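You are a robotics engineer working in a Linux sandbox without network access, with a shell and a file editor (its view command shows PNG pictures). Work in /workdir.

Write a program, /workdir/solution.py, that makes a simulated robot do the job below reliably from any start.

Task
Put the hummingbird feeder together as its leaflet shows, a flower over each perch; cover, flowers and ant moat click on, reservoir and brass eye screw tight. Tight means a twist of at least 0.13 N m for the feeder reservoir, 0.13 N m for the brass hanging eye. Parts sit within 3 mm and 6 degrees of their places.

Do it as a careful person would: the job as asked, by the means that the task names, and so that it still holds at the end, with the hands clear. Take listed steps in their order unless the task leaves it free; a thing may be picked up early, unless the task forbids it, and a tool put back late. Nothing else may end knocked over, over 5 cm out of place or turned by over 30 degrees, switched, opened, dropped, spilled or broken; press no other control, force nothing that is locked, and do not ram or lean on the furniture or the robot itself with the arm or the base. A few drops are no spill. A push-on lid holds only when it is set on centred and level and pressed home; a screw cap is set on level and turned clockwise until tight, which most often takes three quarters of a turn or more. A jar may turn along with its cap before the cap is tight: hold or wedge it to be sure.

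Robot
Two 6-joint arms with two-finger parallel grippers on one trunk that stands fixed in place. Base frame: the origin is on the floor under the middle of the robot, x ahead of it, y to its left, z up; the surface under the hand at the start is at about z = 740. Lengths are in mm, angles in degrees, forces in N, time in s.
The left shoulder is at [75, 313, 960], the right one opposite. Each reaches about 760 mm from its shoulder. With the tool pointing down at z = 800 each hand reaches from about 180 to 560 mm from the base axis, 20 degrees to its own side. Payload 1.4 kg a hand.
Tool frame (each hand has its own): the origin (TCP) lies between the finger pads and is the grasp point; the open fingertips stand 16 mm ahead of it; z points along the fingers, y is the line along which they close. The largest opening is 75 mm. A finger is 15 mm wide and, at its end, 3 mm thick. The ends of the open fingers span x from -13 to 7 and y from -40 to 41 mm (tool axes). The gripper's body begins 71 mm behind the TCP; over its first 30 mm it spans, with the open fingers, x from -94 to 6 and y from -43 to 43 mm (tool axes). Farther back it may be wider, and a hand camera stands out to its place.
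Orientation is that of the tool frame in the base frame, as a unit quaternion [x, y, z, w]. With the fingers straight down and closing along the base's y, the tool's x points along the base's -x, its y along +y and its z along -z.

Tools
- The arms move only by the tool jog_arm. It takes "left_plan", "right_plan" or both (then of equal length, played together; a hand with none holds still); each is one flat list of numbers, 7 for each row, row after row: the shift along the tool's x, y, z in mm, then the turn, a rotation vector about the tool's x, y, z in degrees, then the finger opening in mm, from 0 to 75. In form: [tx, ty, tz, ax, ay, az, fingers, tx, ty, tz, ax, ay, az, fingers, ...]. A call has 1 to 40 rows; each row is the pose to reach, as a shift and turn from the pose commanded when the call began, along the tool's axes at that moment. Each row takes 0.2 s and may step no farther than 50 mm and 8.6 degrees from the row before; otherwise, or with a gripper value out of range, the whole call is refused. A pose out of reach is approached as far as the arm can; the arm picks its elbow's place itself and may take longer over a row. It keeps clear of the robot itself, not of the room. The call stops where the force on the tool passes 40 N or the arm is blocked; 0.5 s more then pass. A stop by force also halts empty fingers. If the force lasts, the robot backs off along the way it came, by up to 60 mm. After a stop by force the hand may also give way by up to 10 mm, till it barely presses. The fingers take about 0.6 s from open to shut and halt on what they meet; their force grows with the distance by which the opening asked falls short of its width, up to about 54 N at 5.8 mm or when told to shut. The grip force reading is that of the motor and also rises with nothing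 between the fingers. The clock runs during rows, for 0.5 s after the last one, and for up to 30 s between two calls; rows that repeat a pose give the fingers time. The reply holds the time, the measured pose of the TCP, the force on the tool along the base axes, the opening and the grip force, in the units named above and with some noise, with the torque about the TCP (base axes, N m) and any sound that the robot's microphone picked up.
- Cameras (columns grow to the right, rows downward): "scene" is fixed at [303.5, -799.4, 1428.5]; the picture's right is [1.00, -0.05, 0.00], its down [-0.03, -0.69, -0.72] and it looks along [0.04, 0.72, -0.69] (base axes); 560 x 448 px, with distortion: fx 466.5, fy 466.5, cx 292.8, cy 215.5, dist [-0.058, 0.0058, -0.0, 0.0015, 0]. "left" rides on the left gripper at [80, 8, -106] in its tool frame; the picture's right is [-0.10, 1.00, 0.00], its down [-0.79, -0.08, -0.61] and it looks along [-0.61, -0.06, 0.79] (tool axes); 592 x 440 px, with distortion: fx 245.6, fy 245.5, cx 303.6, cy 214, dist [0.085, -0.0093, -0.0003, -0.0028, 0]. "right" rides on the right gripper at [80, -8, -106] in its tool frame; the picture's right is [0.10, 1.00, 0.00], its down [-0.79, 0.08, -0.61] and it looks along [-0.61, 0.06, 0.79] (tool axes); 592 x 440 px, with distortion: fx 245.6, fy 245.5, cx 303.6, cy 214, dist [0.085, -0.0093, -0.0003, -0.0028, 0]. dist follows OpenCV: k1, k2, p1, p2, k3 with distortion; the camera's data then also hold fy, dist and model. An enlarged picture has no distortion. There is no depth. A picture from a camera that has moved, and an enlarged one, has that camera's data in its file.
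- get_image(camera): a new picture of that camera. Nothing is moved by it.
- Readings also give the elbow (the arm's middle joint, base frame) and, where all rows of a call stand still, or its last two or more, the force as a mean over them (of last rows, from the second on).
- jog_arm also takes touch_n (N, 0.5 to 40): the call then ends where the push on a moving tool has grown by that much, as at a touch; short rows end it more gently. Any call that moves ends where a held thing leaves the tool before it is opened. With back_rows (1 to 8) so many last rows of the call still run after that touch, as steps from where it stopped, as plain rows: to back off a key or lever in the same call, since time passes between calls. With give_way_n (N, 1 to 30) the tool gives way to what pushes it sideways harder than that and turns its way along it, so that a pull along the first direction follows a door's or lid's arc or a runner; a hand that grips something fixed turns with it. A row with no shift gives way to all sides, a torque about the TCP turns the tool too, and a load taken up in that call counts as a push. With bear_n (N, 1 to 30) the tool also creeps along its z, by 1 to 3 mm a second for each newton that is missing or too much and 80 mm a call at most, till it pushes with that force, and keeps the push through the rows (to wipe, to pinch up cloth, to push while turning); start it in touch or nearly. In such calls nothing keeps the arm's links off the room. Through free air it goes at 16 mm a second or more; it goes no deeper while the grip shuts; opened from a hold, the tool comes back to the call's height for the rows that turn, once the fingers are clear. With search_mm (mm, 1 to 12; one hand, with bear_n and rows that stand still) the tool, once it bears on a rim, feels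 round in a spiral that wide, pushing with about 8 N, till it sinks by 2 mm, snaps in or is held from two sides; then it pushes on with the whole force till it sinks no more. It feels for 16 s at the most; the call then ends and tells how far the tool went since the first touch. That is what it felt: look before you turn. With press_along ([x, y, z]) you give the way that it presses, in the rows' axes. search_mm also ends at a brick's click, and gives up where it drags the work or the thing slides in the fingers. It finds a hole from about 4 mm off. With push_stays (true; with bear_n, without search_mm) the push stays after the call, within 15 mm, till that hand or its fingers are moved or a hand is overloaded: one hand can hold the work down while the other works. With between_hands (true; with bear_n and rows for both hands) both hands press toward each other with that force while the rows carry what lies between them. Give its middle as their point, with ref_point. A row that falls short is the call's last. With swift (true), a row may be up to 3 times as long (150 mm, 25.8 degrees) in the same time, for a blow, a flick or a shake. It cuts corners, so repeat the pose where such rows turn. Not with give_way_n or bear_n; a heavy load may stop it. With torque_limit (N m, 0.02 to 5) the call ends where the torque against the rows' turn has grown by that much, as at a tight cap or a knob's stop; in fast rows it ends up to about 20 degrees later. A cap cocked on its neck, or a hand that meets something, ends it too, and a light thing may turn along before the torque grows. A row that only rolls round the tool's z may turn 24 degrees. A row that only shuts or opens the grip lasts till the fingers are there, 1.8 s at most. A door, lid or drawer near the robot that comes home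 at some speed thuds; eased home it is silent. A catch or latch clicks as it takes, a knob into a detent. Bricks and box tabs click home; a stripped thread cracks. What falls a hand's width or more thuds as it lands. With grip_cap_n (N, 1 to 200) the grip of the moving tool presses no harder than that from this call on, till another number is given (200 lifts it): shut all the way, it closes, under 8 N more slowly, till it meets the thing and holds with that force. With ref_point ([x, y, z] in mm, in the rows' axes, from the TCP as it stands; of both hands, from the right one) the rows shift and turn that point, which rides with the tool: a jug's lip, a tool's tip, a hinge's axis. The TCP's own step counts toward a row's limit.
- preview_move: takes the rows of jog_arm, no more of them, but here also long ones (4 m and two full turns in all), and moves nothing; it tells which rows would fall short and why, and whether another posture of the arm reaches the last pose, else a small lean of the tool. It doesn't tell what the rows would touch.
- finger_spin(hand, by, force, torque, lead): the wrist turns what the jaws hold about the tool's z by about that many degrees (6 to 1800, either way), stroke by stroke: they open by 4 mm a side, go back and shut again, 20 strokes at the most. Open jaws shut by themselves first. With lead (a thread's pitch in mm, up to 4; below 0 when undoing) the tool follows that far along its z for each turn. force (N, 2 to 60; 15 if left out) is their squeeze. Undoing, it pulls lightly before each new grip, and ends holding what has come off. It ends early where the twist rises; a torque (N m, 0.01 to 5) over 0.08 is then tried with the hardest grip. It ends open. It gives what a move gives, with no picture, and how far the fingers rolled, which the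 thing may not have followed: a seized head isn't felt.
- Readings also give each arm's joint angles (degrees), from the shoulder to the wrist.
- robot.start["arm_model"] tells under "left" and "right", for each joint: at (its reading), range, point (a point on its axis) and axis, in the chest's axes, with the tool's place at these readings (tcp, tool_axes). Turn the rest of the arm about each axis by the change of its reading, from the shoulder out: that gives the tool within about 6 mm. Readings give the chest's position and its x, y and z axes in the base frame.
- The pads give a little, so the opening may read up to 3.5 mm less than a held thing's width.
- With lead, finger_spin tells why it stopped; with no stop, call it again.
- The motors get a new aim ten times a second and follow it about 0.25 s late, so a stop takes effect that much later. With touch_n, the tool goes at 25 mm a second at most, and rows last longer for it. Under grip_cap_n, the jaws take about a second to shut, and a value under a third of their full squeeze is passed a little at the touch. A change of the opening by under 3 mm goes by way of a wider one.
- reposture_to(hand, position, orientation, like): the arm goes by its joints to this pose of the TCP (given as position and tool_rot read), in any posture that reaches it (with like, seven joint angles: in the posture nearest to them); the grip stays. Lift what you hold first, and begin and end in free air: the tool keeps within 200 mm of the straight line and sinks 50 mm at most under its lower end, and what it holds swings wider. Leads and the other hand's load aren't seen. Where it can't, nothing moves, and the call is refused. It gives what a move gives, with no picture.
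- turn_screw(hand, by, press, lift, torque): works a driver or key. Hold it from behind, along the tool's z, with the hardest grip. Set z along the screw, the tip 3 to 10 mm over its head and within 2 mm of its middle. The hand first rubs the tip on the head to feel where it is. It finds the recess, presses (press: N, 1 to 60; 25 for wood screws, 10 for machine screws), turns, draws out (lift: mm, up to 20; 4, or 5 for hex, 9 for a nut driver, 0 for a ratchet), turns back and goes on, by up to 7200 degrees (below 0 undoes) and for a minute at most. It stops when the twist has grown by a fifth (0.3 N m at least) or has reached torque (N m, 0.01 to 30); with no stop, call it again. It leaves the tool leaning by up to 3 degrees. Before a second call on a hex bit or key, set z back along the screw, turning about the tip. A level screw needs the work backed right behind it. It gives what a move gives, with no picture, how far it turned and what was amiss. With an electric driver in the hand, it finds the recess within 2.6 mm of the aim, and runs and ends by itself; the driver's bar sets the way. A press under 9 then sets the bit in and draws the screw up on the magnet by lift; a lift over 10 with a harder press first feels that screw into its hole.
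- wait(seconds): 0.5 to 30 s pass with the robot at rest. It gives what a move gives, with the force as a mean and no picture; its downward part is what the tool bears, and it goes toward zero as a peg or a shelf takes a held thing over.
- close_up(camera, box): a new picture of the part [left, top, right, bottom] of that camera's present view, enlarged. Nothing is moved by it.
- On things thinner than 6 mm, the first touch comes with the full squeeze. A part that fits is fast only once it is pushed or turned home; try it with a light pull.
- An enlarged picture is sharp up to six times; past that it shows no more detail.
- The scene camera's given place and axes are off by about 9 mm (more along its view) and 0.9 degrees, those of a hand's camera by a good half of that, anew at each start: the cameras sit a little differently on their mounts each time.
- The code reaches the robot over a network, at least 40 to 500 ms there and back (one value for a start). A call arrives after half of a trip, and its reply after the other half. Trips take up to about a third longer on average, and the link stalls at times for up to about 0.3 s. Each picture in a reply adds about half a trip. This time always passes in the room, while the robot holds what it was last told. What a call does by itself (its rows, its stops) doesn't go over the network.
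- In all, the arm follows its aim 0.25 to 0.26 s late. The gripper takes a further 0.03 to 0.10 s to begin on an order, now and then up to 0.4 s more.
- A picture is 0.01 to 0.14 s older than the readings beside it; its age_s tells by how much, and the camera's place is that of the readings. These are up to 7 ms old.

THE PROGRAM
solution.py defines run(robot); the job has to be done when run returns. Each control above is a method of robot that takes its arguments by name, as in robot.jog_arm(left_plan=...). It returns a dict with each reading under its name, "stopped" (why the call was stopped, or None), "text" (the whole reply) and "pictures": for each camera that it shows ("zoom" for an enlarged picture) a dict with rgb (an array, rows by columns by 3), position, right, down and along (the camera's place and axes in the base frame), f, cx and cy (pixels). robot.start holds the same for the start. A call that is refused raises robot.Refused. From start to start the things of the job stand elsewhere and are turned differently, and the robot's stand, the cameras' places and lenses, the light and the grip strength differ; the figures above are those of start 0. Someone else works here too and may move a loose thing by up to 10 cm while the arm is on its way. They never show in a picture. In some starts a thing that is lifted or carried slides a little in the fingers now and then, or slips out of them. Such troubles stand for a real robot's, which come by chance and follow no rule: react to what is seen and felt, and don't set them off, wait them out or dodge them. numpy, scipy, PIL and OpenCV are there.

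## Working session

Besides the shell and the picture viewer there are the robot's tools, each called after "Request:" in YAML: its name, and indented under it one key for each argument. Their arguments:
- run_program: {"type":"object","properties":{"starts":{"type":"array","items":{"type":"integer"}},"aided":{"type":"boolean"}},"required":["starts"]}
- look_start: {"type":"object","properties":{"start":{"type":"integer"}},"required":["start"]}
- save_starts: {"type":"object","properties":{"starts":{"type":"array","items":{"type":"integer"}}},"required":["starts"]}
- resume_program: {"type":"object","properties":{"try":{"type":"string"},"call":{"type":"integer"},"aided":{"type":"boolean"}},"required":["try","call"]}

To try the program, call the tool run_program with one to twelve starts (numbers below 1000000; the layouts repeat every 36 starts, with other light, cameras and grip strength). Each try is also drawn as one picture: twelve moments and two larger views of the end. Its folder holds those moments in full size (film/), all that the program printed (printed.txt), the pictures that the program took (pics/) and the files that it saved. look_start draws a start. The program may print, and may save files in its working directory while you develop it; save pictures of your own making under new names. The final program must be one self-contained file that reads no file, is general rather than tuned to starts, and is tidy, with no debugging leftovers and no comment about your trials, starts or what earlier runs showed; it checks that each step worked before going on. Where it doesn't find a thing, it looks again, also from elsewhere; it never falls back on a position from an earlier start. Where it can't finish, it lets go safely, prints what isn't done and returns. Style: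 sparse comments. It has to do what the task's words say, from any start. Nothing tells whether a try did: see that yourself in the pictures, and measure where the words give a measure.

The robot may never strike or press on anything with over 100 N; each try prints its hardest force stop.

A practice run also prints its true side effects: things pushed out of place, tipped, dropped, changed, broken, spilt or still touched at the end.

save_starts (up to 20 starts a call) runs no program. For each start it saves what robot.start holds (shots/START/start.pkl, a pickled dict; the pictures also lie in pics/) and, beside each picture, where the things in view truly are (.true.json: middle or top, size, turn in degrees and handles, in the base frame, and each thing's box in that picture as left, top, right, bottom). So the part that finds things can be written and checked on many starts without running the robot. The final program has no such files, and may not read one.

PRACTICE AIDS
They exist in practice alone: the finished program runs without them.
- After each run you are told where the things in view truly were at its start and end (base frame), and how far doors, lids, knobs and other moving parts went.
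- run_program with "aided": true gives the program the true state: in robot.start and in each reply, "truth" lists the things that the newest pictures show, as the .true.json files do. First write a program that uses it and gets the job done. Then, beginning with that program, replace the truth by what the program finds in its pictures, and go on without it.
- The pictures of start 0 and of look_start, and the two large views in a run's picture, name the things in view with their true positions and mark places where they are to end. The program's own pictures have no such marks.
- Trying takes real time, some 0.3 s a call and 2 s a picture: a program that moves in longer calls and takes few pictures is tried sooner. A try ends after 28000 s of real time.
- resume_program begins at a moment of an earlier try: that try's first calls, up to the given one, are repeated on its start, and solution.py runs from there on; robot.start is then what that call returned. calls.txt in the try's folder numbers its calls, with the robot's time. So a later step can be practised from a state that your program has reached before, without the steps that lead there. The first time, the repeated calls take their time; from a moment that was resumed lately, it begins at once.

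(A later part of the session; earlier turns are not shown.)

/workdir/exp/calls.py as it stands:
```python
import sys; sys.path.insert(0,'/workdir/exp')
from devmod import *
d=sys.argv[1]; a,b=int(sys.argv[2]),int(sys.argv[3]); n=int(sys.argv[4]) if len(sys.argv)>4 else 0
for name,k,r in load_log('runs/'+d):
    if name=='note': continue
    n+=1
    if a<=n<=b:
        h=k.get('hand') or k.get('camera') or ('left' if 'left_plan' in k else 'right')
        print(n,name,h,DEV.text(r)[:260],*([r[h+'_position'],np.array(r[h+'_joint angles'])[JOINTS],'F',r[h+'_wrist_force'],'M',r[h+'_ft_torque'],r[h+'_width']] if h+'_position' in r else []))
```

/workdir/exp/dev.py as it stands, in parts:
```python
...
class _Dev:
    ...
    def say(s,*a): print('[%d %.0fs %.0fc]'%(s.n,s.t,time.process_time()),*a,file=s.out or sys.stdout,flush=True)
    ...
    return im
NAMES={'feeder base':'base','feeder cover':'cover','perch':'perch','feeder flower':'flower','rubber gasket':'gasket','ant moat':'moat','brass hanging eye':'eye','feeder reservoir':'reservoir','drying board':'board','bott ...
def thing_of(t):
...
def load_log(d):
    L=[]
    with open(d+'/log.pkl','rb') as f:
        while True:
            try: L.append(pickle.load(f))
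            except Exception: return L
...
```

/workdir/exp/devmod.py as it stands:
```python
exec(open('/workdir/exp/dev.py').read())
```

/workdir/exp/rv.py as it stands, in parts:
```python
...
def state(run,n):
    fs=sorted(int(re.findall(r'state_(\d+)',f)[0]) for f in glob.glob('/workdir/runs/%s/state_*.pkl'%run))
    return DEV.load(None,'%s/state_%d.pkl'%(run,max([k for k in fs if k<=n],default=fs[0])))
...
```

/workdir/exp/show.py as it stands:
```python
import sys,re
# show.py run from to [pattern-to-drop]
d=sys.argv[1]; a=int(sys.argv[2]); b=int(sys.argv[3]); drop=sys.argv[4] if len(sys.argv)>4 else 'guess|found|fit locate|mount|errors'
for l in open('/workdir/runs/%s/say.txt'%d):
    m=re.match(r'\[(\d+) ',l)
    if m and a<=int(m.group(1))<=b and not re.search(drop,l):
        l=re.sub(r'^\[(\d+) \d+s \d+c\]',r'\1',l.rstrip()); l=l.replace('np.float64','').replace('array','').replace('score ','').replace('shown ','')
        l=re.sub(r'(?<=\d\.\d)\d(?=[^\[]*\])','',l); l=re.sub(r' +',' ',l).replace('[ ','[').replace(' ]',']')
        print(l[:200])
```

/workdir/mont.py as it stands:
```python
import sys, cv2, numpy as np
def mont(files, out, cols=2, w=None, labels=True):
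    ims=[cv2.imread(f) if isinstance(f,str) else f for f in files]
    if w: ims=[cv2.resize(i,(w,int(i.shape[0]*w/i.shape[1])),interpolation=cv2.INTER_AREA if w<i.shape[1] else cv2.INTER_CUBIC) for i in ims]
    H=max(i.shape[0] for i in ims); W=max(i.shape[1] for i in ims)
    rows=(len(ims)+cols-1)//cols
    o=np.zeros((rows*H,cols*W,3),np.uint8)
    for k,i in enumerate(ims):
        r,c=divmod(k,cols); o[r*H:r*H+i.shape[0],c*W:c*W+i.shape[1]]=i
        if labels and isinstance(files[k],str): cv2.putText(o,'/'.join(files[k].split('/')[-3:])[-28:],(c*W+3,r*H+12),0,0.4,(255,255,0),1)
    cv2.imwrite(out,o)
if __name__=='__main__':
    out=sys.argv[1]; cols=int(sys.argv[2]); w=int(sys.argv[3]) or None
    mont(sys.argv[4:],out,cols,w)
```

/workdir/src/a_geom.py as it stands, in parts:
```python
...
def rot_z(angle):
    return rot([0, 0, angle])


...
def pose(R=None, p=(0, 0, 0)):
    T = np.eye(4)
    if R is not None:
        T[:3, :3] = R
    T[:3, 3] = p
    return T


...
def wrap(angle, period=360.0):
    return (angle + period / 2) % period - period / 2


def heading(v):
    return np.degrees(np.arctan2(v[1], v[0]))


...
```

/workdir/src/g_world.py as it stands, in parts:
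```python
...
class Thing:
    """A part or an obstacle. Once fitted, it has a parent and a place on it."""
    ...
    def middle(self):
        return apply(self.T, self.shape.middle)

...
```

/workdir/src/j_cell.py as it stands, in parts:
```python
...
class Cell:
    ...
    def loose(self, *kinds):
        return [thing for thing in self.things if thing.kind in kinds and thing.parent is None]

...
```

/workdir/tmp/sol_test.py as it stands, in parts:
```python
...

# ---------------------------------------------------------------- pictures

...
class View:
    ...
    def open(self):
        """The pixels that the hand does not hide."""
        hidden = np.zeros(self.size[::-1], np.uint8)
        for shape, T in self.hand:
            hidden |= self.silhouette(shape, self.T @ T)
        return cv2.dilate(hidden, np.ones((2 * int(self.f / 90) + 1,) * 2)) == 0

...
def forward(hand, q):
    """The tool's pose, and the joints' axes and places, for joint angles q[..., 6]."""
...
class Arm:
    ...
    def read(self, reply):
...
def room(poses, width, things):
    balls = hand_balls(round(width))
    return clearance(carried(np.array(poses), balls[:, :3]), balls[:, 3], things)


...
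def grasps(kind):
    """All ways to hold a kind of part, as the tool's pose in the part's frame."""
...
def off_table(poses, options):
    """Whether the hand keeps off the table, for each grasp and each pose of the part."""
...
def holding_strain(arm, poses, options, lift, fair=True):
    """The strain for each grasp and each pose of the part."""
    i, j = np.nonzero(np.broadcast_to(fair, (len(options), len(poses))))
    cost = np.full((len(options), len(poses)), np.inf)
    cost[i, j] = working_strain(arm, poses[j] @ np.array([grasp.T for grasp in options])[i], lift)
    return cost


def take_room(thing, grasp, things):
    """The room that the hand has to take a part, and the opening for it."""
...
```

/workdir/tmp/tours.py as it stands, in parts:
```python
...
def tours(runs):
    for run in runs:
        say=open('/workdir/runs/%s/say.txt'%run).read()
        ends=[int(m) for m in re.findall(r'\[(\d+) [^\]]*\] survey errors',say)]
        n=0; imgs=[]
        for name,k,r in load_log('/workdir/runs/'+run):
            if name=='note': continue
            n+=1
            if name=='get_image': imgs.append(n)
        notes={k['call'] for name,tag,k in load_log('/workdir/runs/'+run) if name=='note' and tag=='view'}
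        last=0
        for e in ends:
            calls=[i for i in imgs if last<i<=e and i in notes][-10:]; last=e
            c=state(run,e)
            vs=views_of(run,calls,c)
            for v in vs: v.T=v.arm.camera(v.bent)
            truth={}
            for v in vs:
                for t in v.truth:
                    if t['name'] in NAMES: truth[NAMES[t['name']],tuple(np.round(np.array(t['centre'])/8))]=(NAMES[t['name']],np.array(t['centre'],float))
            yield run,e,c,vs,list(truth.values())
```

```bash
cd /workdir; cat > tmp/s1.py <<'E'
import sys; sys.path.insert(0,'/workdir/exp')
from devmod import *
np.set_printoptions(precision=2,suppress=True,linewidth=200)
for run,a,b in (('047_start37',444,449),('047_start50',877,882)):
    for name,k,r in load_log('/workdir/runs/'+run):
        if name=='note':
            d=r if isinstance(r,dict) else k
            if isinstance(d,dict) and 'aim' in d and a<=d.get('n',0)<=b: print(d['n'],'aim',d['aim'],'q',d['q'],'lag',d['aim']-d['q'])
E
python3 tmp/s1.py; python3 exp/calls.py 047_start54 807 815; grep -n "survey\|found eye" runs/047_start53/say.txt | head -5 | cut -c1-250; sed -n 1,200p exp/devmod.py | grep -n "def " 
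```

```text
445 aim [-20.74  75.49  32.19  50.19  82.89 -19.27] q [-21.23  73.64  34.23  48.    81.9  -18.52] lag [ 0.48  1.85 -2.03  2.19  0.98 -0.74]
446 aim [-20.99  74.57  33.21  49.59  80.12 -18.89] q [-21.25  74.49  31.62  49.92  81.1  -18.51] lag [ 0.27  0.07  1.59 -0.33 -0.97 -0.38]
447 aim [-21.12  74.53  33.62  48.31  80.61 -18.7 ] q [-21.33  74.83  33.33  49.43  81.09 -18.5 ] lag [ 0.21 -0.3   0.3  -1.12 -0.48 -0.21]
448 aim [-21.22  74.68  30.62  51.2   82.49 -18.6 ] q [-21.33  73.45  31.93  50.    81.59 -18.47] lag [ 0.11  1.23 -1.31  1.2   0.9  -0.13]
449 aim [-21.28  74.06  35.41  47.03  80.09 -18.54] q [-21.39  74.94  33.99  49.06  81.41 -18.48] lag [ 0.11 -0.88  1.42 -2.03 -1.32 -0.06]
878 aim [27.26 77.85 35.71 24.95 88.34  0.45] q [26.81 76.1  37.59 23.6  87.15 -0.5 ] lag [ 0.44  1.75 -1.88  1.36  1.18  0.96]
879 aim [27.03 76.97 36.65 21.83 85.64 -0.02] q [26.8  76.4  36.39 22.89 86.74 -0.47] lag [ 0.23  0.57  0.27 -1.05 -1.1   0.44]
880 aim [26.92 76.69 37.99 24.75 86.19 -0.25] q [26.74 76.38 37.39 23.68 86.72 -0.49] lag [ 0.18  0.31  0.6   1.07 -0.54  0.24]
881 aim [26.83 76.53 35.77 24.22 86.46 -0.37] q [26.73 75.82 35.51 24.01 86.81 -0.51] lag [ 0.09  0.71  0.25  0.21 -0.35  0.14]
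882 aim [26.78 76.18 38.99 21.65 86.63 -0.44] q [26.66 76.46 38.4  23.02 86.9  -0.52] lag [ 0.12 -0.28  0.59 -1.38 -0.27  0.08]
807 jog_arm left  [353.8, 65.1, 790.3] [ 48.6  39.5  98.5  43.1  99.4 -61.1] F [0.3, -0.5, 2.1] M [0.01, 0.05, 0.03] 0.1
808 jog_arm left heard: snap [352.8, 64.4, 788.9] [ 48.7  39.6  98.7  42.9  99.  -61.1] F [0.0, 0.4, 6.7] M [-0.01, 0.0, 0.04] 0.1
809 jog_arm left  [353.8, 64.4, 789.8] [ 48.7  39.5  98.6  42.9  99.3 -61.1] F [-0.9, 0.0, 3.0] M [-0.07, -0.01, 0.06] 0.1
810 jog_arm left  [348.7, 59.1, 827.4] [ 49.7  35.4  95.7  50.   99.2 -60. ] F [-0.4, 0.8, -1.8] M [0.01, -0.01, -0.03] 0.1
811 reposture_to left  [354.4, 54.4, 875.2] [ 49.5  31.   90.9  57.   99.3 -60. ] F [-0.9, -0.5, 0.4] M [-0.04, 0.03, 0.0] 0.1
812 reposture_to left  [374.0, 91.3, 976.2] [31.1 24.5 74.4 82.5 99.4 92.1] F [0.0, -0.6, -1.7] M [-0.01, 0.01, -0.01] 0.1
813 reposture_to left  [378.6, 87.4, 925.3] [31.3 28.6 80.  75.9 99.4 95.3] F [-0.2, 0.4, -0.7] M [0.03, 0.09, -0.02] 0.1
814 jog_arm left  [381.1, 86.1, 925.5] [31.3 28.6 80.1 75.1 99.4 95.4] F [-0.5, -0.3, 3.2] M [-0.03, -0.15, -0.02] 74.7
815 close_up left 2.68 times; it has an f, cx and cy of its own
31:[74 91s 56c] found eye [(np.float64(0.83), array([480.,   5., 760.])), (np.float64(0.08), array([650., 194., 747.]))]
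32:[74 91s 56c] survey errors bas 6 boa 4 sta 6 lea 13 cov 4 per 8 per 7 per 6 per 5 flo 4 flo 4 flo 5 flo 1 gas 5 res 11 moa 5 eye 6
358:[648 843s 218c] found eye [(np.float64(0.23), array([450.,  20., 747.])), (np.float64(0.02), array([656., 200., 747.]))]
359:[648 843s 218c] survey errors bas 15 boa 4 sta 6 lea 9 per 1 flo 5 flo 5 flo 2 flo 6 gas 6 res 18 moa 9 eye 4
636:[1162 1543s 342c] found eye [(np.float64(0.36), array([451.,  21., 747.])), (np.float64(0.03), array([ 575., -612.,  760.]))]
```

```bash
cd /workdir; cat exp/rv.py | head -30; cat > tmp/s2.py <<'E'
exec(open('/workdir/exp/rv.py').read())
np.set_printoptions(precision=1,suppress=True,linewidth=200)
a=np.array([30.7,75.1,28.5,50.4,73.8,-25.5]); b=np.array([25,25.9,111.4,38.9,94.3,24.3])
eye=Thing('eye',pose(rot_z(36),(476,10,740)))
for s in np.linspace(0,1,11):
    T=forward('left',a+(b-a)*s)[0]; print(round(s,1),T[:3,3],round(room([T],13,[eye]),1))
E
python3 tmp/s2.py; python3 exp/show.py 047_start53 415 428; grep -h "route" runs/047_*/say.txt | wc -l; grep -n "def route" -A6 exp/devmod.py
```

```text
import sys; sys.path.insert(0,'/workdir/exp')
from devmod import *
def views_of(run,calls,cell):
    V=load_views(run); notes={k['call']:k for name,tag,k in load_log('/workdir/runs/'+run) if name=='note' and tag=='view'}
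    out=[]
    for n in calls:
        k=notes[n]; arm=[a for a in cell.arms if a.hand==k['hand']][0]
        v=view_of(V[n],arm.balance); v.T=k['T']; eye=inv(k['tool'])@k['T']
        v.hand=[(fingers(max(k['width'],0)),inv(eye)),(PALM,inv(eye))]; v.unhide(); v.arm=arm; v.bent=k['bent']; v.call=n; v.truth=V[n][2].get('truth',[]); v.tool=k['tool']; out.append(v)
    return out
def state(run,n):
    fs=sorted(int(re.findall(r'state_(\d+)',f)[0]) for f in glob.glob('/workdir/runs/%s/state_*.pkl'%run))
    return DEV.load(None,'%s/state_%d.pkl'%(run,max([k for k in fs if k<=n],default=fs[0])))
def sheet(ims,cols=4,w=400,f='/workdir/tmp/m.png'):
    ims=[cv2.resize(i,(w,w*3//4),interpolation=cv2.INTER_AREA) for i in ims]; ims+=[0*ims[0]]*(-len(ims)%cols)
    cv2.imwrite(f,np.vstack([np.hstack(ims[i:i+cols]) for i in range(0,len(ims),cols)]))
0.0 [558.4 -28.8 796.4] 30.0
0.1 [547.8 -12.8 800. ] 30.0
0.2 [534.5   4.  803.7] 30.0
0.3 [518.8  21.7 807.1] 25.4
0.4 [500.8  40.  810.2] 20.5
0.5 [480.4  58.9 812.8] 30.0
0.6 [457.9  78.3 814.8] 30.0
0.7 [433.4  98.1 816.1] 30.0
0.8 [407.  118.2 816.6] 30.0
0.9 [378.8 138.6 816.2] 30.0
1.0 [349.  159.1 814.8] 30
415 fit held perch 0.89 0.62 [0.1 0.0 -0.2 -0.2 -0.2 -0.2]
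417 set down perch [566. -49.] [-0.1 -1.5 1.4 -0.1 0.3 -0.2] [-0.1 -0.2 2.7]
423 plan perch [561. -35. 747.] tilt 23 cost 8.7 left lean -10 w 14 open 36 tool 33 > 10
428 fit perch 0.93 1.00 [0.3 -2.3 0.2 -0.0 1.2 0.0]
24
```

```bash
cd /workdir; cat > tmp/s3.py <<'E'
exec(open('/workdir/exp/rv.py').read())
np.set_printoptions(precision=1,suppress=True,linewidth=200)
c=state('047_start39',410)
for t in c.things: print(t.kind,t.T[:3,3],t.T[2,:3]*10,t.parent and t.parent.kind)
p=[t for t in c.loose('perch') if abs(t.middle[1]+290)<30][0]
print(p.T*[10,10,10,1])
G=grasps('perch'); fair=off_table(p.T[None],G)[:,0]
print(len(G),fair.sum())
for arm in c.arms:
    s=holding_strain(arm,p.T[None],G,55,fair[:,None])[:,0]
    for i in np.argsort(s)[:8]:
        print(arm.hand,round(s[i],1),G[i].lean,G[i].width,G[i].cost,take_room(p,G[i],c.things),(p.T@G[i].T)[:3,2]*10)
E
python3 tmp/s3.py; python3 exp/show.py 047_start45 346 900 | grep -E "plan|gripped|set down|arrive|TROUBLE|hold" | cut -c1-150 | tail -42
```

```text
robot [  0.   0. 740.] [ 0.  0. 10.] None
base [314.   27.9 740.6] [-0. -0. 10.] None
cover [314.   27.9 761.8] [-0. -0. 10.] base
perch [348.4  87.7 757.2] [ 0. -0. 10.] base
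perch [279.6 -31.9 757.1] [-0.  0. 10.] base
board [ 340. -320.  740.] [ 0.  0. 10.] None
stand [476. 196. 740.] [ 0.  0. 10.] None
leaflet [620. -68. 740.] [ 0.  0. 10.] None
perch [373.8  -6.5 757.1] [ 0.  0. 10.] base
perch [ 248.3 -293.6  748.9] [ 2.2  9.8 -0.2] None
flower [ 557.4 -244.6  740. ] [ 0.  0. 10.] None
flower [ 554.  -179.7  740. ] [ 0.  0. 10.] None
flower [526.8 -81.8 740. ] [ 0.  0. 10.] None
flower [ 402.  -215.5  743.9] [-8.7  0.   5. ] None
gasket [643.7 214.  740. ] [ 0.  0. 10.] None
reservoir [274.7 324.1 740. ] [ 0.  0. 10.] None
moat [546.9 356.5 740. ] [ 0.  0. 10.] None
eye [430.6 438.  740. ] [ 0.  0. 10.] None
[[  -9.7    2.1   -1.2  248.3]
 [  -1.2    0.4    9.9 -293.6]
 [   2.2    9.8   -0.2  748.9]
 [   0.     0.     0.     1. ]]
684 18
left 10.2 50 14 3.2 (np.float64(-5.454670757883991), 23) [-0.8 -6.7 -7.4]
left inf 80 45 2.5 (np.float64(-297.7742382498084), 67) [ 2.3 -1.3  9.6]
left inf 80 45 3.2 (np.float64(-300.66771254666037), 67) [ 2.3 -1.3  9.6]
left inf 90 45 2.5 (np.float64(-286.0278745256388), 67) [2.1 0.4 9.8]
left inf 90 45 3.2 (np.float64(-288.9568734965982), 67) [2.1 0.4 9.8]
left inf 100 45 2.5 (np.float64(-274.4355090602606), 67) [1.9 2.1 9.6]
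left inf 100 45 3.2 (np.float64(-277.3110365537395), 67) [1.9 2.1 9.6]
left inf 110 45 2.5 (np.float64(-255.4741651705756), 67) [1.6 3.8 9.1]
right 0.4 90 45 3.2 (np.float64(-6.139980598315492), 67) [-2.1 -0.4 -9.8]
right 0.4 -90 45 3.2 (np.float64(-6.108400966736258), 67) [-2.1 -0.4 -9.8]
right 0.5 100 45 3.2 (np.float64(-6.046242866972125), 54) [-2.3  1.3 -9.6]
right 0.6 -100 45 3.2 (np.float64(-6.031156013123666), 54) [-2.3  1.3 -9.6]
right 0.6 -80 45 3.2 (np.float64(-5.606253267227674), 54) [-1.9 -2.1 -9.6]
right 0.7 80 45 3.2 (np.float64(-5.519566577304789), 54) [-1.9 -2.1 -9.6]
right 0.7 80 14 3.2 (np.float64(-6.0524217622206775), 23) [-1.9 -2.1 -9.6]
right 1.2 110 45 3.2 (np.float64(-5.919843691689198), 54) [-2.4  3.  -9.2]
397 plan perch [272. -291. 748.] tilt 23 cost 11.5 right lean 20 w 14 open 36 tool 3 > 3 VIA [275. -305.]
413 gripped 13.0 of 14.0
421 set down perch [275. -290.] [-2.6 -1.6 1.5 -0.3 0.5 0.0] [-1.3 2.4 11.3]
429 plan perch [275. -308. 747.] tilt 23 cost 2.2 right lean 0 w 14 open 36 tool 23 > 0
441 gripped 13.2 of 14.0
482 plan perch [550. -361. 747.] tilt 23 cost 14.2 right lean -30 w 14 open 36 tool 7 > 7 VIA [275. -320.]
495 gripped 13.1 of 14.0
504 set down perch [275. -320.] [-5.4 -0.3 1.5 0.0 1.3 0.0] [-1. 0.1 15.7]
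512 plan perch [272. -303. 747.] tilt 23 cost 4.2 right lean 0 w 14 open 36 tool 23 > 0
523 gripped 13.0 of 14.0
553 plan perch [312. -447. 752.] tilt 90 cost 39.4 right lean 100 w 45 open 54 tool 16 > 16 VIA [279. -425.]
566 gripped 43.9 of 45.0
574 set down perch [279. -425.] [-1.9 -0.1 1.6 -0.2 0.3 0.3] [0.3 0.8 7.5]
580 plan perch [275. -410. 752.] tilt 90 cost 39.0 right lean 100 w 45 open 54 tool 15 > 15 VIA [279. -425.]
594 gripped 43.9 of 45.0
602 set down perch [279. -425.] [-2.7 0.8 1.9 0.0 0.2 0.1] [0.4 0.6 5.]
608 plan perch [274. -409. 752.] tilt 90 cost 39.2 right lean 100 w 45 open 54 tool 16 > 16 VIA [279. -425.]
620 gripped 43.9 of 45.0
628 set down perch [279. -425.] [-2.2 0.9 1.9 -0.1 0.3 0.2] [0.1 0.7 6.6]
634 plan perch [274. -409. 752.] tilt 90 cost 39.1 right lean 100 w 45 open 54 tool 16 > 16 VIA [279. -425.]
647 gripped 44.0 of 45.0
655 set down perch [279. -425.] [-1.5 1.0 1.8 0.0 -0.1 -0.1] [-0.7 -0.2 6.4]
661 plan perch [275. -409. 752.] tilt 90 cost 39.2 right lean 100 w 45 open 54 tool 16 > 16 VIA [279. -425.]
674 gripped 43.8 of 45.0
682 set down perch [279. -425.] [-2.4 0.8 1.6 0.0 0.3 0.1] [0.9 -0.1 5.5]
688 plan perch [274. -410. 752.] tilt 90 cost 39.0 right lean 100 w 45 open 54 tool 15 > 15 VIA [279. -425.]
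701 gripped 44.2 of 45.0
709 set down perch [279. -425.] [-0.2 -0.2 1.6 -0.2 -0.1 0.3] [0. 0.8 6.9]
715 plan perch [276. -410. 752.] tilt 90 cost 39.0 right lean 100 w 45 open 54 tool 15 > 15 VIA [279. -425.]
726 gripped 43.8 of 45.0
735 set down perch [279. -425.] [1.0 -0.4 1.8 -0.4 -0.3 0.3] [1.1 0.5 7.2]
738 TROUBLE the perch could not be taken fetch:148 < fit_part:163 < step:375 < assemble:414
779 plan perch [279. -410. 751.] tilt 90 cost 38.1 right lean 100 w 45 open 59 tool 14 > 14 VIA [286. -421.]
792 gripped 44.0 of 45.0
800 set down perch [286. -421.] [-3.6 1.3 0.6 0.0 0.2 0.1] [0.2 1.1 6.2]
806 plan perch [274. -408. 751.] tilt 90 cost 24.3 right lean 50 w 14 open 23 tool 42 > 32 VIA [283. -423.]
818 gripped 12.9 of 14.0
828 set down perch [283. -423.] [-1.1 0.1 1.7 0.2 0.1 0.0] [0.5 0.7 5.]
834 plan perch [278. -406. 747.] tilt 23 cost 4.0 right lean 0 w 14 open 36 tool 23 > 0
852 gripped 13.0 of 14.0
885 plan perch [273. -164. 747.] tilt 23 cost 6.8 right lean -20 w 14 open 36 tool 3 > 20
899 gripped 12.6 of 14.0
```

```bash
cd /workdir; grep -H "did not find its hole" runs/047_*/say.txt | cut -c1-70; cat > tmp/s4.py <<'E'
import sys; sys.path.insert(0,'/workdir/exp')
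from devmod import *
np.set_printoptions(precision=1,suppress=True,linewidth=200)
run,a,b=sys.argv[1],int(sys.argv[2]),int(sys.argv[3])
pecks={int(re.match(r'\[(\d+)',l).group(1)):l for l in open('/workdir/runs/%s/say.txt'%run) if ' peck ' in l}
n=0; mid=SHAPES['perch'].middle
for name,k,r in load_log('/workdir/runs/'+run):
    if name=='note': continue
    n+=1
    if not a<=n<=b: continue
    if n in pecks: print('   ',n,re.sub(r' +',' ',re.sub(r'(?<=\d\.\d)\d','',pecks[n].split('perch')[1].strip())).replace('[ ','[')[:130])
    if not r.get('pictures'): continue
    tr=r.get('truth',[]); B=[t for t in tr if t['name']=='feeder base']
    if not B: continue
    B=B[0]
    for t in tr:
        if NAMES[t['name']]=='perch' and t['centre'][2]>763 and norm(np.subtract(t['centre'],B['centre'])[:2])<120:
            foot=np.array(t['centre'])-rot_z(t['yaw'])@(mid-(0,0,-11.5))
            d=foot-B['centre']; ang=B['yaw']+90*round((heading(d)-B['yaw'])/90)
            print(n,'true',rot_z(-ang)@d-(69,0,2.5),'yaw',wrap(t['yaw']-ang,360),'tilt',t.get('tilt'),'base',B['centre'][:2],B['yaw'],'seat',round(wrap(ang,360)))
E
python3 tmp/s4.py 047_start45 190 345 | head -50
```

```text
runs/047_start45/say.txt:[345 484s 79c] TROUBLE the perch did not find
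runs/047_start47/say.txt:[347 414s 83c] TROUBLE the perch did not find
runs/047_start47/say.txt:[770 919s 185c] TROUBLE the perch did not fin
runs/047_start47/say.txt:[1027 1222s 234c] TROUBLE the perch did not f
runs/047_start49/say.txt:[350 445s 101c] TROUBLE the perch did not fin
runs/047_start49/say.txt:[722 897s 175c] TROUBLE the perch did not fin
runs/047_start50/say.txt:[357 489s 85c] TROUBLE the perch did not find
runs/047_start55/say.txt:[428 572s 119c] TROUBLE the perch did not fin
runs/047_start55/say.txt:[779 1010s 178c] TROUBLE the perch did not fi
    192 [0.2 -0.7] rise -0.7 [1. -0.2 1.3] [0.5 -0.7 0.1] [0.2 -1.0 -0.4] F [-0.5 0.3 2.4]
196 true [-1.5 -3.8  2.9] yaw -1.0 tilt 1 base [445.0, -78.0] 30.0 seat 120
    200 [-0.5 -0.2] rise -0.5 [0.2 0.0 1.8] [-0.0 -0.3 1.5] F [-0.7 -0.1 0.8]
204 true [ 0.3 -4.5  6.9] yaw -2.0 tilt 0 base [445.0, -78.0] 30.0 seat 120
    211 [-0.5 -0.7] rise -0.8 [1. 0.6 4.6] [0.3 0.0 2.2] [-0.3 -0.6 -0.4] [-0.5 -0.8 -0.9 ] F [0. -0.3 5.5]
215 true [-0.2 -5.4  6.9] yaw -2.0 tilt 0 base [445.0, -78.0] 30.0 seat 120
216 true [-0.2 -5.4  6.9] yaw -2.0 tilt 0 base [445.0, -78.0] 30.0 seat 120
    225 [1. -1.2] rise -0.5 [3.1 0.9 5.9] [1.6 -0.6 1.6] [1.1 -1.1 -0.2] [0.9 -1.2 -0.6] F [0.3 0.6 5.9]
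229 true [-1.6 -6.1  5.9] yaw -1.0 tilt 1 base [445.0, -78.0] 30.0 seat 120
    234 [-0.7 0. ] rise -0.2 [1.2 1.6 5.3] [-0.3 -0.2 0.0] [-0.9 -0.7 -0.5] F [-1. 0.1 4.8]
238 true [-0.1 -3.5  3.9] yaw -1.0 tilt 0 base [445.0, -78.0] 30.0 seat 120
    246 [-1. 0.2] rise 0.1 [0.3 1.1 2.8] [-0.3 0.3 0.1] [-0.2 0.4 0.1] F [-1. -1.4 4.2]
250 true [ 0.8 -3.7  1.9] yaw -2.0 tilt 0 base [445.0, -78.0] 30.0 seat 120
251 true [ 0.8 -3.7  1.9] yaw -2.0 tilt 0 base [445.0, -78.0] 30.0 seat 120
    254 [0.2 -2. ] rise -0.1 [0.6 -1.3 1.3] [0.4 -1.5 1.2 ] F [-0.2 -0.4 0.2]
258 true [-1.5 -3.5  4.9] yaw -2.0 tilt 0 base [445.0, -78.0] 30.0 seat 120
    260 [1.7 0. ] rise -0.2 [3.3 1.3 4.4] [-0.1 -1.9 0.1] [-0.0 -1.8 -0.1 ] F [-2.9 -1.2 4.5]
264 true [-1.5 -3.5  4.9] yaw -2.0 tilt 0 base [445.0, -78.0] 30.0 seat 120
    266 [1.7 0. ] rise -0.0 [3.4 1.4 4.2] [0.1 -1.7 0.3 ] [0.2 -1.6 0.1] F [-1.9 -2.3 4.6]
270 true [-1.5 -3.5  2.9] yaw -2.0 tilt 1 base [445.0, -78.0] 30.0 seat 120
271 true [-1.5 -3.5  2.9] yaw -2.0 tilt 1 base [445.0, -78.0] 30.0 seat 120
    278 [1.7 0. ] rise 0.1 [3.3 1.2 2.1] [3.9 1.8 2.1] F [-0.8 -0.7 0.9]
282 true [-0.9 -8.5  3.9] yaw -2.0 tilt 1 base [445.0, -78.0] 30.0 seat 120
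    289 [1.7 0. ] rise -0.1 [2.9 1.0 3.5] [2.0 0.2 -0.0] [1.7 -0.0 -0.8] [1.7 -0.0 -0.8] F [0. 0.8 7.1]
293 true [-1.6 -5.8  0.9] yaw -2.0 tilt 0 base [445.0, -78.0] 30.0 seat 120
    299 [-1.2 -0.5 ] rise 0.3 [-1. -0.5 0.9] [-0.9 -0.5 0.4] F [-0.5 0.2 4. ]
303 true [-0.1 -3.2  2.9] yaw -2.0 tilt 0 base [445.0, -78.0] 30.0 seat 120
304 true [-0.1 -3.2  2.9] yaw -2.0 tilt 0 base [445.0, -78.0] 30.0 seat 120
    312 [1.2 -2.2] rise 0.5 [1.7 -0.5 2.5 ] [1.0 -1.1 0.6] [1.0 -1.1 0.6] F [-1.6 -1.1 3. ]
316 true [-0.6 -4.   2.9] yaw -2.0 tilt 1 base [446.0, -79.0] 30.0 seat 120
    322 [1. -2.5] rise 0.5 [2. -1.4 3.2] [1.3 -2.0 0.8 ] [1.6 -1.7 0.6] F [-2.3 -1.3 3.8]
326 true [-1.  -3.7  1.9] yaw -1.0 tilt 1 base [446.0, -79.0] 29.0 seat 119
    334 [2.2 -1. ] rise 1.0 [3.1 0.1 2.3] [3.2 0.2 1.3] [3.2 0.2 1.1] F [0.1 -0.7 3.6]
338 true [-0.4 -7.6  1.9] yaw -2.0 tilt 1 base [446.0, -80.0] 30.0 seat 120
339 true [-0.4 -7.6  1.9] yaw -2.0 tilt 1 base [446.0, -80.0] 30.0 seat 120
    342 [-0.7 4.2] rise 1.0 [-0.6 4.5 1.2] [-0.3 4.8 1.5] F [-0.6 -0.7 1.2]
```

```bash
cd /workdir; ls runs/047_start45/dbg | awk -F_ '$1>=176 && $1<=252' | tr '\n' ' '; python3 exp/show.py 047_start45 160 192; cat tmp/q3.py
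```

```text
177_track.jpg 187_held_perch.jpg 188_track.jpg 196_track.jpg 204_track.jpg 215_held_perch.jpg 216_track.jpg 229_track.jpg 238_track.jpg 250_held_perch.jpg 251_track.jpg 162 fit held perch 0.92 0.57 [-0.5 0.0 0.4 0.2 0.4 0.3]
163 fit base 0.92 0.75 [0.5 0.3 -1.2 -0.0 -0.1 -0.2]
165 fit base 0.95 0.72 [-0.7 0.4 -0.1 0.0 0.1 -0.]
173 peck perch [0. 0.] rise -0.0 [1.8 1.7 3.9] [0.5 0.5 0.3] [0.2 0.1 0.0] F [-0.1 0.1 3.8]
177 fit track 0.96 0.71 [0.2 0.5 0. 0. 0. 0.1]
183 peck perch [0. -0.5] rise -0.2 [0.4 0.0 1.] [0.6 0.3 0.9] F [-1.3 0.5 0.1]
187 fit held perch 0.87 0.50 [0.3 -0. -0.1 -0.4 -0.9 0.7]
188 fit track 0.97 0.72 [0.0 0.0 0. 0. 0. 0.0]
192 peck perch [0.2 -0.7] rise -0.7 [1. -0.2 1.3] [0.5 -0.7 0.1] [0.2 -1.0 -0.4] F [-0.5 0.3 2.4]
exec(open('/workdir/exp/rv.py').read())
ims=[]
for run,n in (('047_start45',345),('047_start47',347),('047_start47',770),('047_start47',1027),('047_start49',350),('047_start49',722),('047_start50',357),('047_start55',428),('047_start55',779)):
    c=state(run,n); fs=[(int(os.path.basename(f).split('_')[0]),f) for f in glob.glob('/workdir/runs/%s/dbg/*held_perch*'%run)]
    k=max(a for a,f in fs if a<n); v=views_of(run,[k],c)[0]; arm=v.arm; part=arm.load
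    PT=v.tool@part.pose
    v.hide(part.shape,PT,0.3)
    im=draw(v,c.base.shape,c.base.T,txt='%s %d'%(run[9:],k),gain=1.8)
    v.unhide(); draw(v,part.shape,PT,im)
    u=v.project(apply(PT,(0,0,-11.5))[None])[0].astype(int)
    tb=[t for t in v.truth if NAMES.get(t['name']) in('base','cover')]
    print(run,k,[(NAMES[t['name']],t['centre'],t['yaw']) for t in tb],'belief',c.base.T[:2,3].round(1),round(heading(c.base.T[:,0]),1),'cover',round(heading(c.fitted('cover')[0].pose[:,0]),1),'foot in base',apply(inv(c.base.T)@PT,(0,0,-11.5)))
    im=cv2.copyMakeBorder(im,200,200,200,200,0); ims.append(im[u[1]+200-90:u[1]+200+90,u[0]+200-120:u[0]+200+120])
ims=[cv2.resize(i,(520,390),interpolation=cv2.INTER_CUBIC) for i in ims]; sheet(ims,3,520)
```

```bash
cd /workdir; python3 mont.py tmp/m.png 2 700 runs/047_start45/dbg/238_track.jpg runs/047_start45/dbg/250_held_perch.jpg; cat > tmp/s5.py <<'E'
import sys; sys.path.insert(0,'/workdir/exp')
from devmod import *
n=0
for name,k,r in load_log('/workdir/runs/047_start45'):
    if name=='note': continue
    n+=1
    if n in(238,):
        for t in r['truth']: print({a:b for a,b in t.items() if a!='box'})
print(SHAPES['perch'].middle)
E
python3 tmp/s5.py; python3 tmp/q3.py | cut -c1-220
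```

```text
{'name': 'feeder base', 'centre': [445.0, -78.0, 754.0], 'size': [159.0, 159.0, 28.0], 'yaw': 30.0, 'tilt': 0, 'foot_top_z': [740.0, 768.0]}
{'name': 'perch', 'centre': [406.0, -3.0, 773.0], 'size': [45.0, 30.0, 26.0], 'yaw': 119.0, 'tilt': 0, 'foot_top_z': [760.0, 786.0]}
{'name': 'perch', 'centre': [531.0, -361.0, 747.0], 'size': [45.0, 30.0, 26.0], 'yaw': 19.0, 'tilt': 23, 'foot_top_z': [726.0, 768.0]}
{'name': 'perch', 'centre': [254.0, -292.0, 747.0], 'size': [45.0, 30.0, 26.0], 'yaw': -139.0, 'tilt': 23, 'foot_top_z': [726.0, 768.0]}
{'name': 'perch', 'centre': [295.0, -450.0, 751.0], 'size': [45.0, 30.0, 26.0], 'yaw': 73.0, 'tilt': 90, 'foot_top_z': [732.0, 771.0]}
{'name': 'rubber gasket', 'centre': [458.0, 344.0, 743.0], 'size': [29.0, 29.0, 6.0], 'yaw': 156.0, 'tilt': 0, 'foot_top_z': [740.0, 746.0]}
{'name': 'feeder cover', 'centre': [445.0, -78.0, 778.0], 'size': [119.0, 119.0, 33.0], 'yaw': 121.0, 'tilt': 0, 'foot_top_z': [761.0, 794.0]}
{'name': 'feeder flower', 'centre': [324.0, -52.0, 750.0], 'size': [26.0, 26.0, 21.0], 'yaw': -72.0, 'tilt': 0, 'foot_top_z': [740.0, 761.0]}
{'name': 'feeder flower', 'centre': [315.0, 26.0, 750.0], 'size': [26.0, 26.0, 21.0], 'yaw': 30.0, 'tilt': 0, 'foot_top_z': [740.0, 761.0]}
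{'name': 'feeder flower', 'centre': [240.0, -489.0, 750.0], 'size': [26.0, 26.0, 21.0], 'yaw': -46.0, 'tilt': 0, 'foot_top_z': [740.0, 761.0]}
{'name': 'feeder flower', 'centre': [263.0, -57.0, 750.0], 'size': [26.0, 26.0, 21.0], 'yaw': 97.0, 'tilt': 0, 'foot_top_z': [740.0, 761.0]}
{'name': 'feeder reservoir', 'centre': [454.0, 314.0, 802.0], 'size': [56.0, 56.0, 124.0], 'yaw': 15.0, 'tilt': 0, 'foot_top_z': [740.0, 864.0]}
{'name': 'ant moat', 'centre': [648.0, 308.0, 761.0], 'size': [53.0, 53.0, 42.0], 'yaw': 35.0, 'tilt': 0, 'foot_top_z': [740.0, 782.0]}
{'name': 'brass hanging eye', 'centre': [272.0, 276.0, 761.0], 'size': [31.0, 18.0, 41.0], 'yaw': 63.0, 'tilt': 0, 'foot_top_z': [740.0, 781.0]}
{'name': 'bottle stand', 'centre': [485.0, 150.0, 748.0], 'size': [72.0, 72.0, 17.0], 'yaw': -90.0, 'tilt': 0, 'foot_top_z': [740.0, 757.0]}
{'name': 'drying board', 'centre': [395.0, -335.0, 749.0], 'size': [250.0, 150.0, 19.0], 'yaw': -90.0, 'tilt': 0, 'foot_top_z': [740.0, 759.0]}
[15.55  0.    1.15]
047_start45 338 [('base', [446.0, -80.0, 754.0], 30.0), ('cover', [446.0, -80.0, 778.0], 121.0)] belief [465.2 -76.4] 29.8 cover 1.5 foot in base [ 7.2  68.83 18.5 ]
047_start47 336 [('base', [313.0, 82.0, 754.0], -135.0), ('cover', [313.0, 82.0, 778.0], 46.0)] belief [312.9  83.4] 45.3 cover 0.8 foot in base [  1.72 -72.11  18.48]
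047_start47 760 [('base', [298.0, 97.0, 754.0], -134.0), ('cover', [298.0, 97.0, 778.0], 47.0)] belief [296.8 101.8] 45.8 cover 0.8 foot in base [  1.28 -67.53  19.99]
047_start47 1017 [('base', [294.0, 104.0, 754.0], -133.0), ('cover', [294.0, 104.0, 778.0], 48.0)] belief [292.2 107.6] 46.7 cover 0.8 foot in base [  4.59 -68.36  19.48]
047_start49 338 [('base', [516.0, 49.0, 754.0], -91.0), ('cover', [516.0, 49.0, 778.0], 91.0)] belief [517.   51.7] -1.1 cover 1.6 foot in base [-0.81 67.07 18.  ]
047_start49 712 [('base', [391.0, 76.0, 754.0], -60.0), ('cover', [391.0, 76.0, 778.0], 122.0)] belief [392.4  77.3] 30.1 cover 1.6 foot in base [  1.19 -67.06  18.72]
047_start50 347 [('base', [375.0, 15.0, 754.0], -90.0), ('cover', [375.0, 15.0, 778.0], 2.0)] belief [361.1   4.2] -2.0 cover 2.0 foot in base [ 1.81 67.01 22.97]
047_start55 416 [('base', [307.0, 42.0, 754.0], 44.0), ('cover', [307.0, 42.0, 778.0], 136.0)] belief [288.1  49.6] -45.0 cover 1.9 foot in base [70.26 -2.11 19.31]
047_start55 767 [('base', [344.0, 51.0, 754.0], 56.0), ('cover', [344.0, 51.0, 778.0], 148.0)] belief [328.7  57.2] -33.4 cover 1.9 foot in base [69.2   0.7  20.67]
```

View /workdir/tmp/m.png

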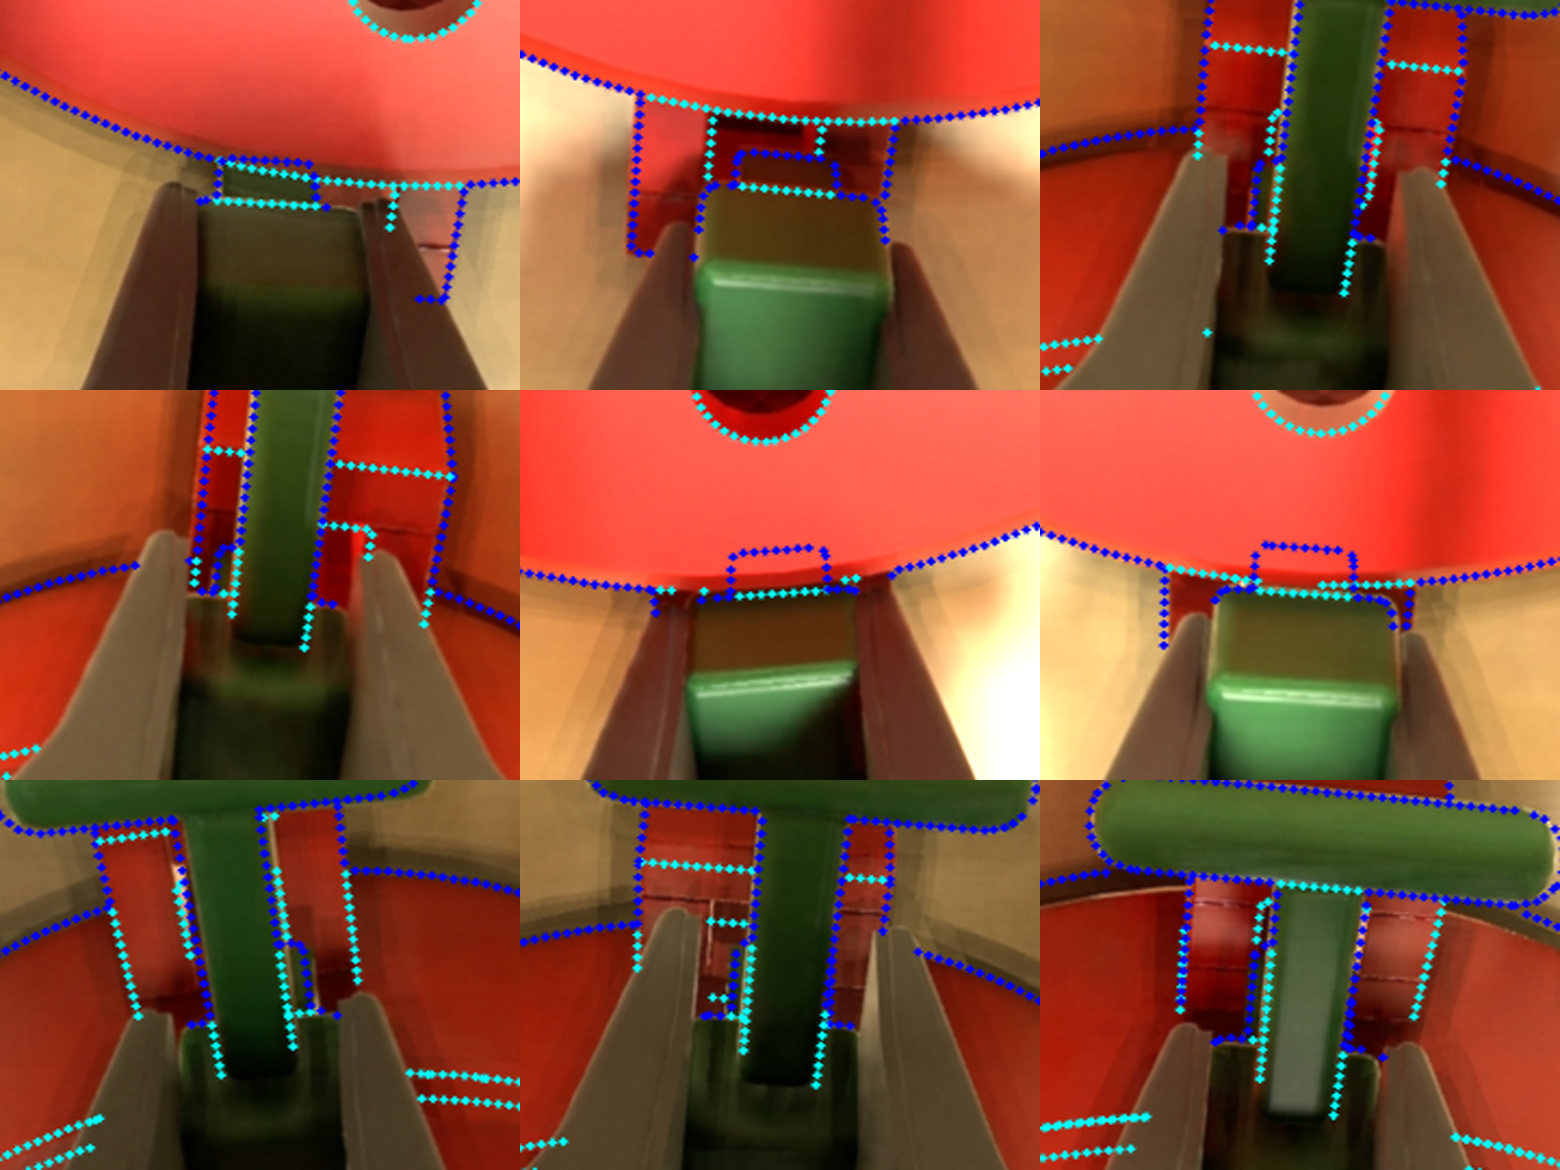

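```bash
cd /workdir; grep -n "class \|def " exp/devmod.py exp/*.py | grep -i "fit\|class\|note\|view" | head; grep -rn "def fit(self" -A14 --include=*.py . | grep -v "^./tmp\|^./runs" | cut -c1-220 | head -24; cat exp/pk.py; python3 exp/pk.py '047_*'
```

```text
exp/an2.py:3:def align(view,shape,T):
exp/dev.py:5:class _Dev:
exp/dev.py:15:    def note(s,tag,**k):
exp/dev.py:17:    def settle(s,arm,i,miss): s.note('settle',i=i,miss=miss,q=arm.q,aim=arm.aim,hand=arm.hand)
exp/dev.py:22:    def fit(s,view,shape,T0,found,tag,quiet=False):
exp/dev.py:25:    def view(s,v): v.call=s.n; s.note('view',call=s.n,T=v.T,bent=v.bent,hand=v.arm.hand,tool=v.arm.T,width=v.arm.width)
exp/dev.py:52:def draw(view,shape,T,im=None,txt='',gain=1.25):
exp/dev.py:84:def load_views(d,n0=0):
exp/dev.py:95:def view_of(rec,balance=1.0):
exp/fingerfit.py:3:def meas(r,h): return pose(Rotation.from_quat(r[h+'_tool_rot']).as_matrix(), r[h+'_position'])
import sys,re,glob
for d in sorted(sum([glob.glob('/workdir/runs/'+p) for p in sys.argv[1:]],[])):
    plan=None; n=0; out=[]
    for l in open(d+'/say.txt'):
        m=re.search(r'plan (\w+) .*cost ([\d.]+) (\w+) lean (-?\d+) w ([\d.]+) open [\d.]+ tool (\d+) > (\d+)',l)
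        if m: plan=m.groups(); n=0
        if ' peck ' in l: n+=1
        if (' down ' in l or 'did not find' in l) and plan: out.append('%s(%s,c%.0f):%d%s'%(plan[0][:2],plan[3],float(plan[1]),n,'X' if 'did not' in l else ''))
    print(d.split('/')[-1][4:],' '.join(out))
start37 co(0,c0):0 ba(0,c0):0 co(0,c0):1 pe(-10,c3):2 pe(-10,c4):1 ba(0,c1):0 pe(-60,c20):0 pe(0,c2):1 pe(0,c18):2 fl(0,c1):1 fl(0,c1):1 fl(-40,c17):0 fl(0,c2):2 fl(-10,c3):1 fl(-10,c3):2 re(-50,c21):0 re(0,c0):1 mo(10,c2):7 ey(-10,c2):1
start39 co(0,c1):1 pe(0,c2):3 ba(0,c1):0 pe(0,c4):0 pe(0,c4):1 ba(0,c0):0 pe(0,c3):2 ba(0,c0):0 ba(0,c0):0 ba(0,c0):0 ba(0,c0):0 ba(0,c0):0 ba(0,c0):0
start40 pe(20,c0):0 ba(0,c0):0 co(0,c1):2 pe(0,c2):1 pe(0,c4):2 pe(20,c5):13 pe(-10,c15):0 pe(-10,c3):4 fl(-30,c10):1 fl(20,c6):1 fl(0,c1):1 fl(0,c1):1 ba(-10,c1):0 re(50,c15):1 mo(10,c1):1 ey(-40,c18):0 ey(-10,c2):1
start41 re(0,c0):0 ba(0,c0):0 co(0,c0):1 pe(0,c4):1 pe(-20,c10):1 pe(20,c12):0 pe(-10,c3):1 pe(10,c12):0 pe(-10,c3):6 fl(20,c6):2 fl(10,c5):1 fl(-40,c17):0 fl(0,c1):1 re(0,c0):1 mo(-10,c1):1 ey(-30,c9):4
start44 co(-20,c5):1 pe(-50,c14):0 pe(-10,c3):2 pe(-30,c22):0 pe(-10,c3):1 pe(-60,c20):0 pe(0,c4):5 pe(-20,c13):0 pe(0,c4):1 fl(-20,c5):1 fl(0,c1):1 fl(30,c9):1 fl(0,c1):1 ba(0,c2):0 re(0,c1):1 mo(-30,c9):0 mo(-10,c1):1 ey(-20,c3):1
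start45 ba(0,c0):0 pe(0,c2):18X pe(0,c2):18 pe(20,c12):0 pe(0,c2):2 pe(-30,c14):0 pe(0,c4):1 pe(100,c39):0 pe(100,c39):0 pe(100,c39):0 pe(100,c39):0 pe(100,c39):0 pe(100,c39):0 pe(100,c39):0 pe(100,c38):0 pe(50,c24):0 pe(0,c4):2 pe(-20,c7):1 fl(-10,c2):1 fl(0,c1):1 fl(0,c1):1 fl(-10,c3):1 ba(-10,c2):0
start47 ba(0,c0):0 co(0,c0):1 pe(0,c2):18X pe(0,c2):18 pe(-40,c13):0 pe(0,c2):1 pe(-10,c8):18X pe(-10,c8):18 pe(0,c9):18X pe(0,c9):18 ba(0,c0):0 pe(20,c12):0 pe(0,c2):1 pe(0,c2):2 pe(0,c2):4 pe(-10,c10):2 pe(20,c13):0 pe(-10,c2):2 fl(-10,c3):8 fl(0,c5):1 fl(-20,c6):1 fl(-20,c8):1 re(10,c2):1 mo(-10,c1):1 ey(-10,c2):1
start49 co(0,c2):1 pe(-20,c13):0 pe(0,c4):18X pe(0,c4):18 re(0,c0):0 ba(10,c2):0 pe(-10,c3):2 pe(-60,c17):0 pe(0,c2):18X pe(0,c2):18 pe(-10,c8):15 pe(0,c4):2 pe(-70,c24):0 pe(0,c4):1 fl(-10,c2):1 fl(-50,c26):0 fl(0,c1):8 fl(-10,c3):2 fl(-20,c7):2 re(0,c0):4 ba(50,c54):0 mo(10,c1):1 ey(-50,c22):0 ey(-10,c1):1
start50 ba(0,c0):0 co(0,c0):1 pe(-10,c7):18X pe(-10,c7):18 pe(0,c4):1 pe(20,c12):0 pe(-10,c2):1 pe(-10,c2):7 pe(20,c13):0 pe(-10,c4):6 fl(0,c1):1 fl(20,c16):2 fl(0,c1):1 ba(0,c1):0 fl(-50,c24):0 fl(0,c1):1 re(20,c6):1 mo(-10,c1):1 ey(-10,c2):1
start53 co(0,c1):0 ba(-30,c15):0 co(0,c1):1 pe(-10,c6):4 pe(-60,c25):0 pe(-20,c10):1 ba(0,c1):0 pe(-20,c18):0 pe(-10,c9):1 pe(-60,c54):0 pe(-50,c17):0 pe(0,c2):2 fl(-20,c5):1 fl(10,c3):2 fl(0,c14):0 fl(0,c4):1 re(-40,c15):1 mo(-40,c21):0 mo(-10,c1):1
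start54 co(0,c1):1 pe(-10,c3):1 pe(0,c6):4 pe(-10,c8):1 pe(20,c12):0 pe(-10,c3):1 fl(20,c7):1 fl(10,c3):2 fl(30,c16):0 fl(0,c3):1 fl(-20,c7):1 re(0,c0):4
start55 ba(0,c0):0 co(0,c0):1 pe(-170,c51):0 pe(0,c4):2 pe(-10,c7):18X pe(-10,c7):18 ba(0,c0):0 pe(0,c4):1 pe(-20,c8):18X pe(-20,c8):18 pe(0,c2):4 pe(-10,c4):7 fl(0,c1):1 fl(0,c1):1 fl(-30,c15):1 fl(-30,c11):1 re(0,c0):1 mo(10,c2):0 mo(0,c1):4 ey(-10,c1):1
```

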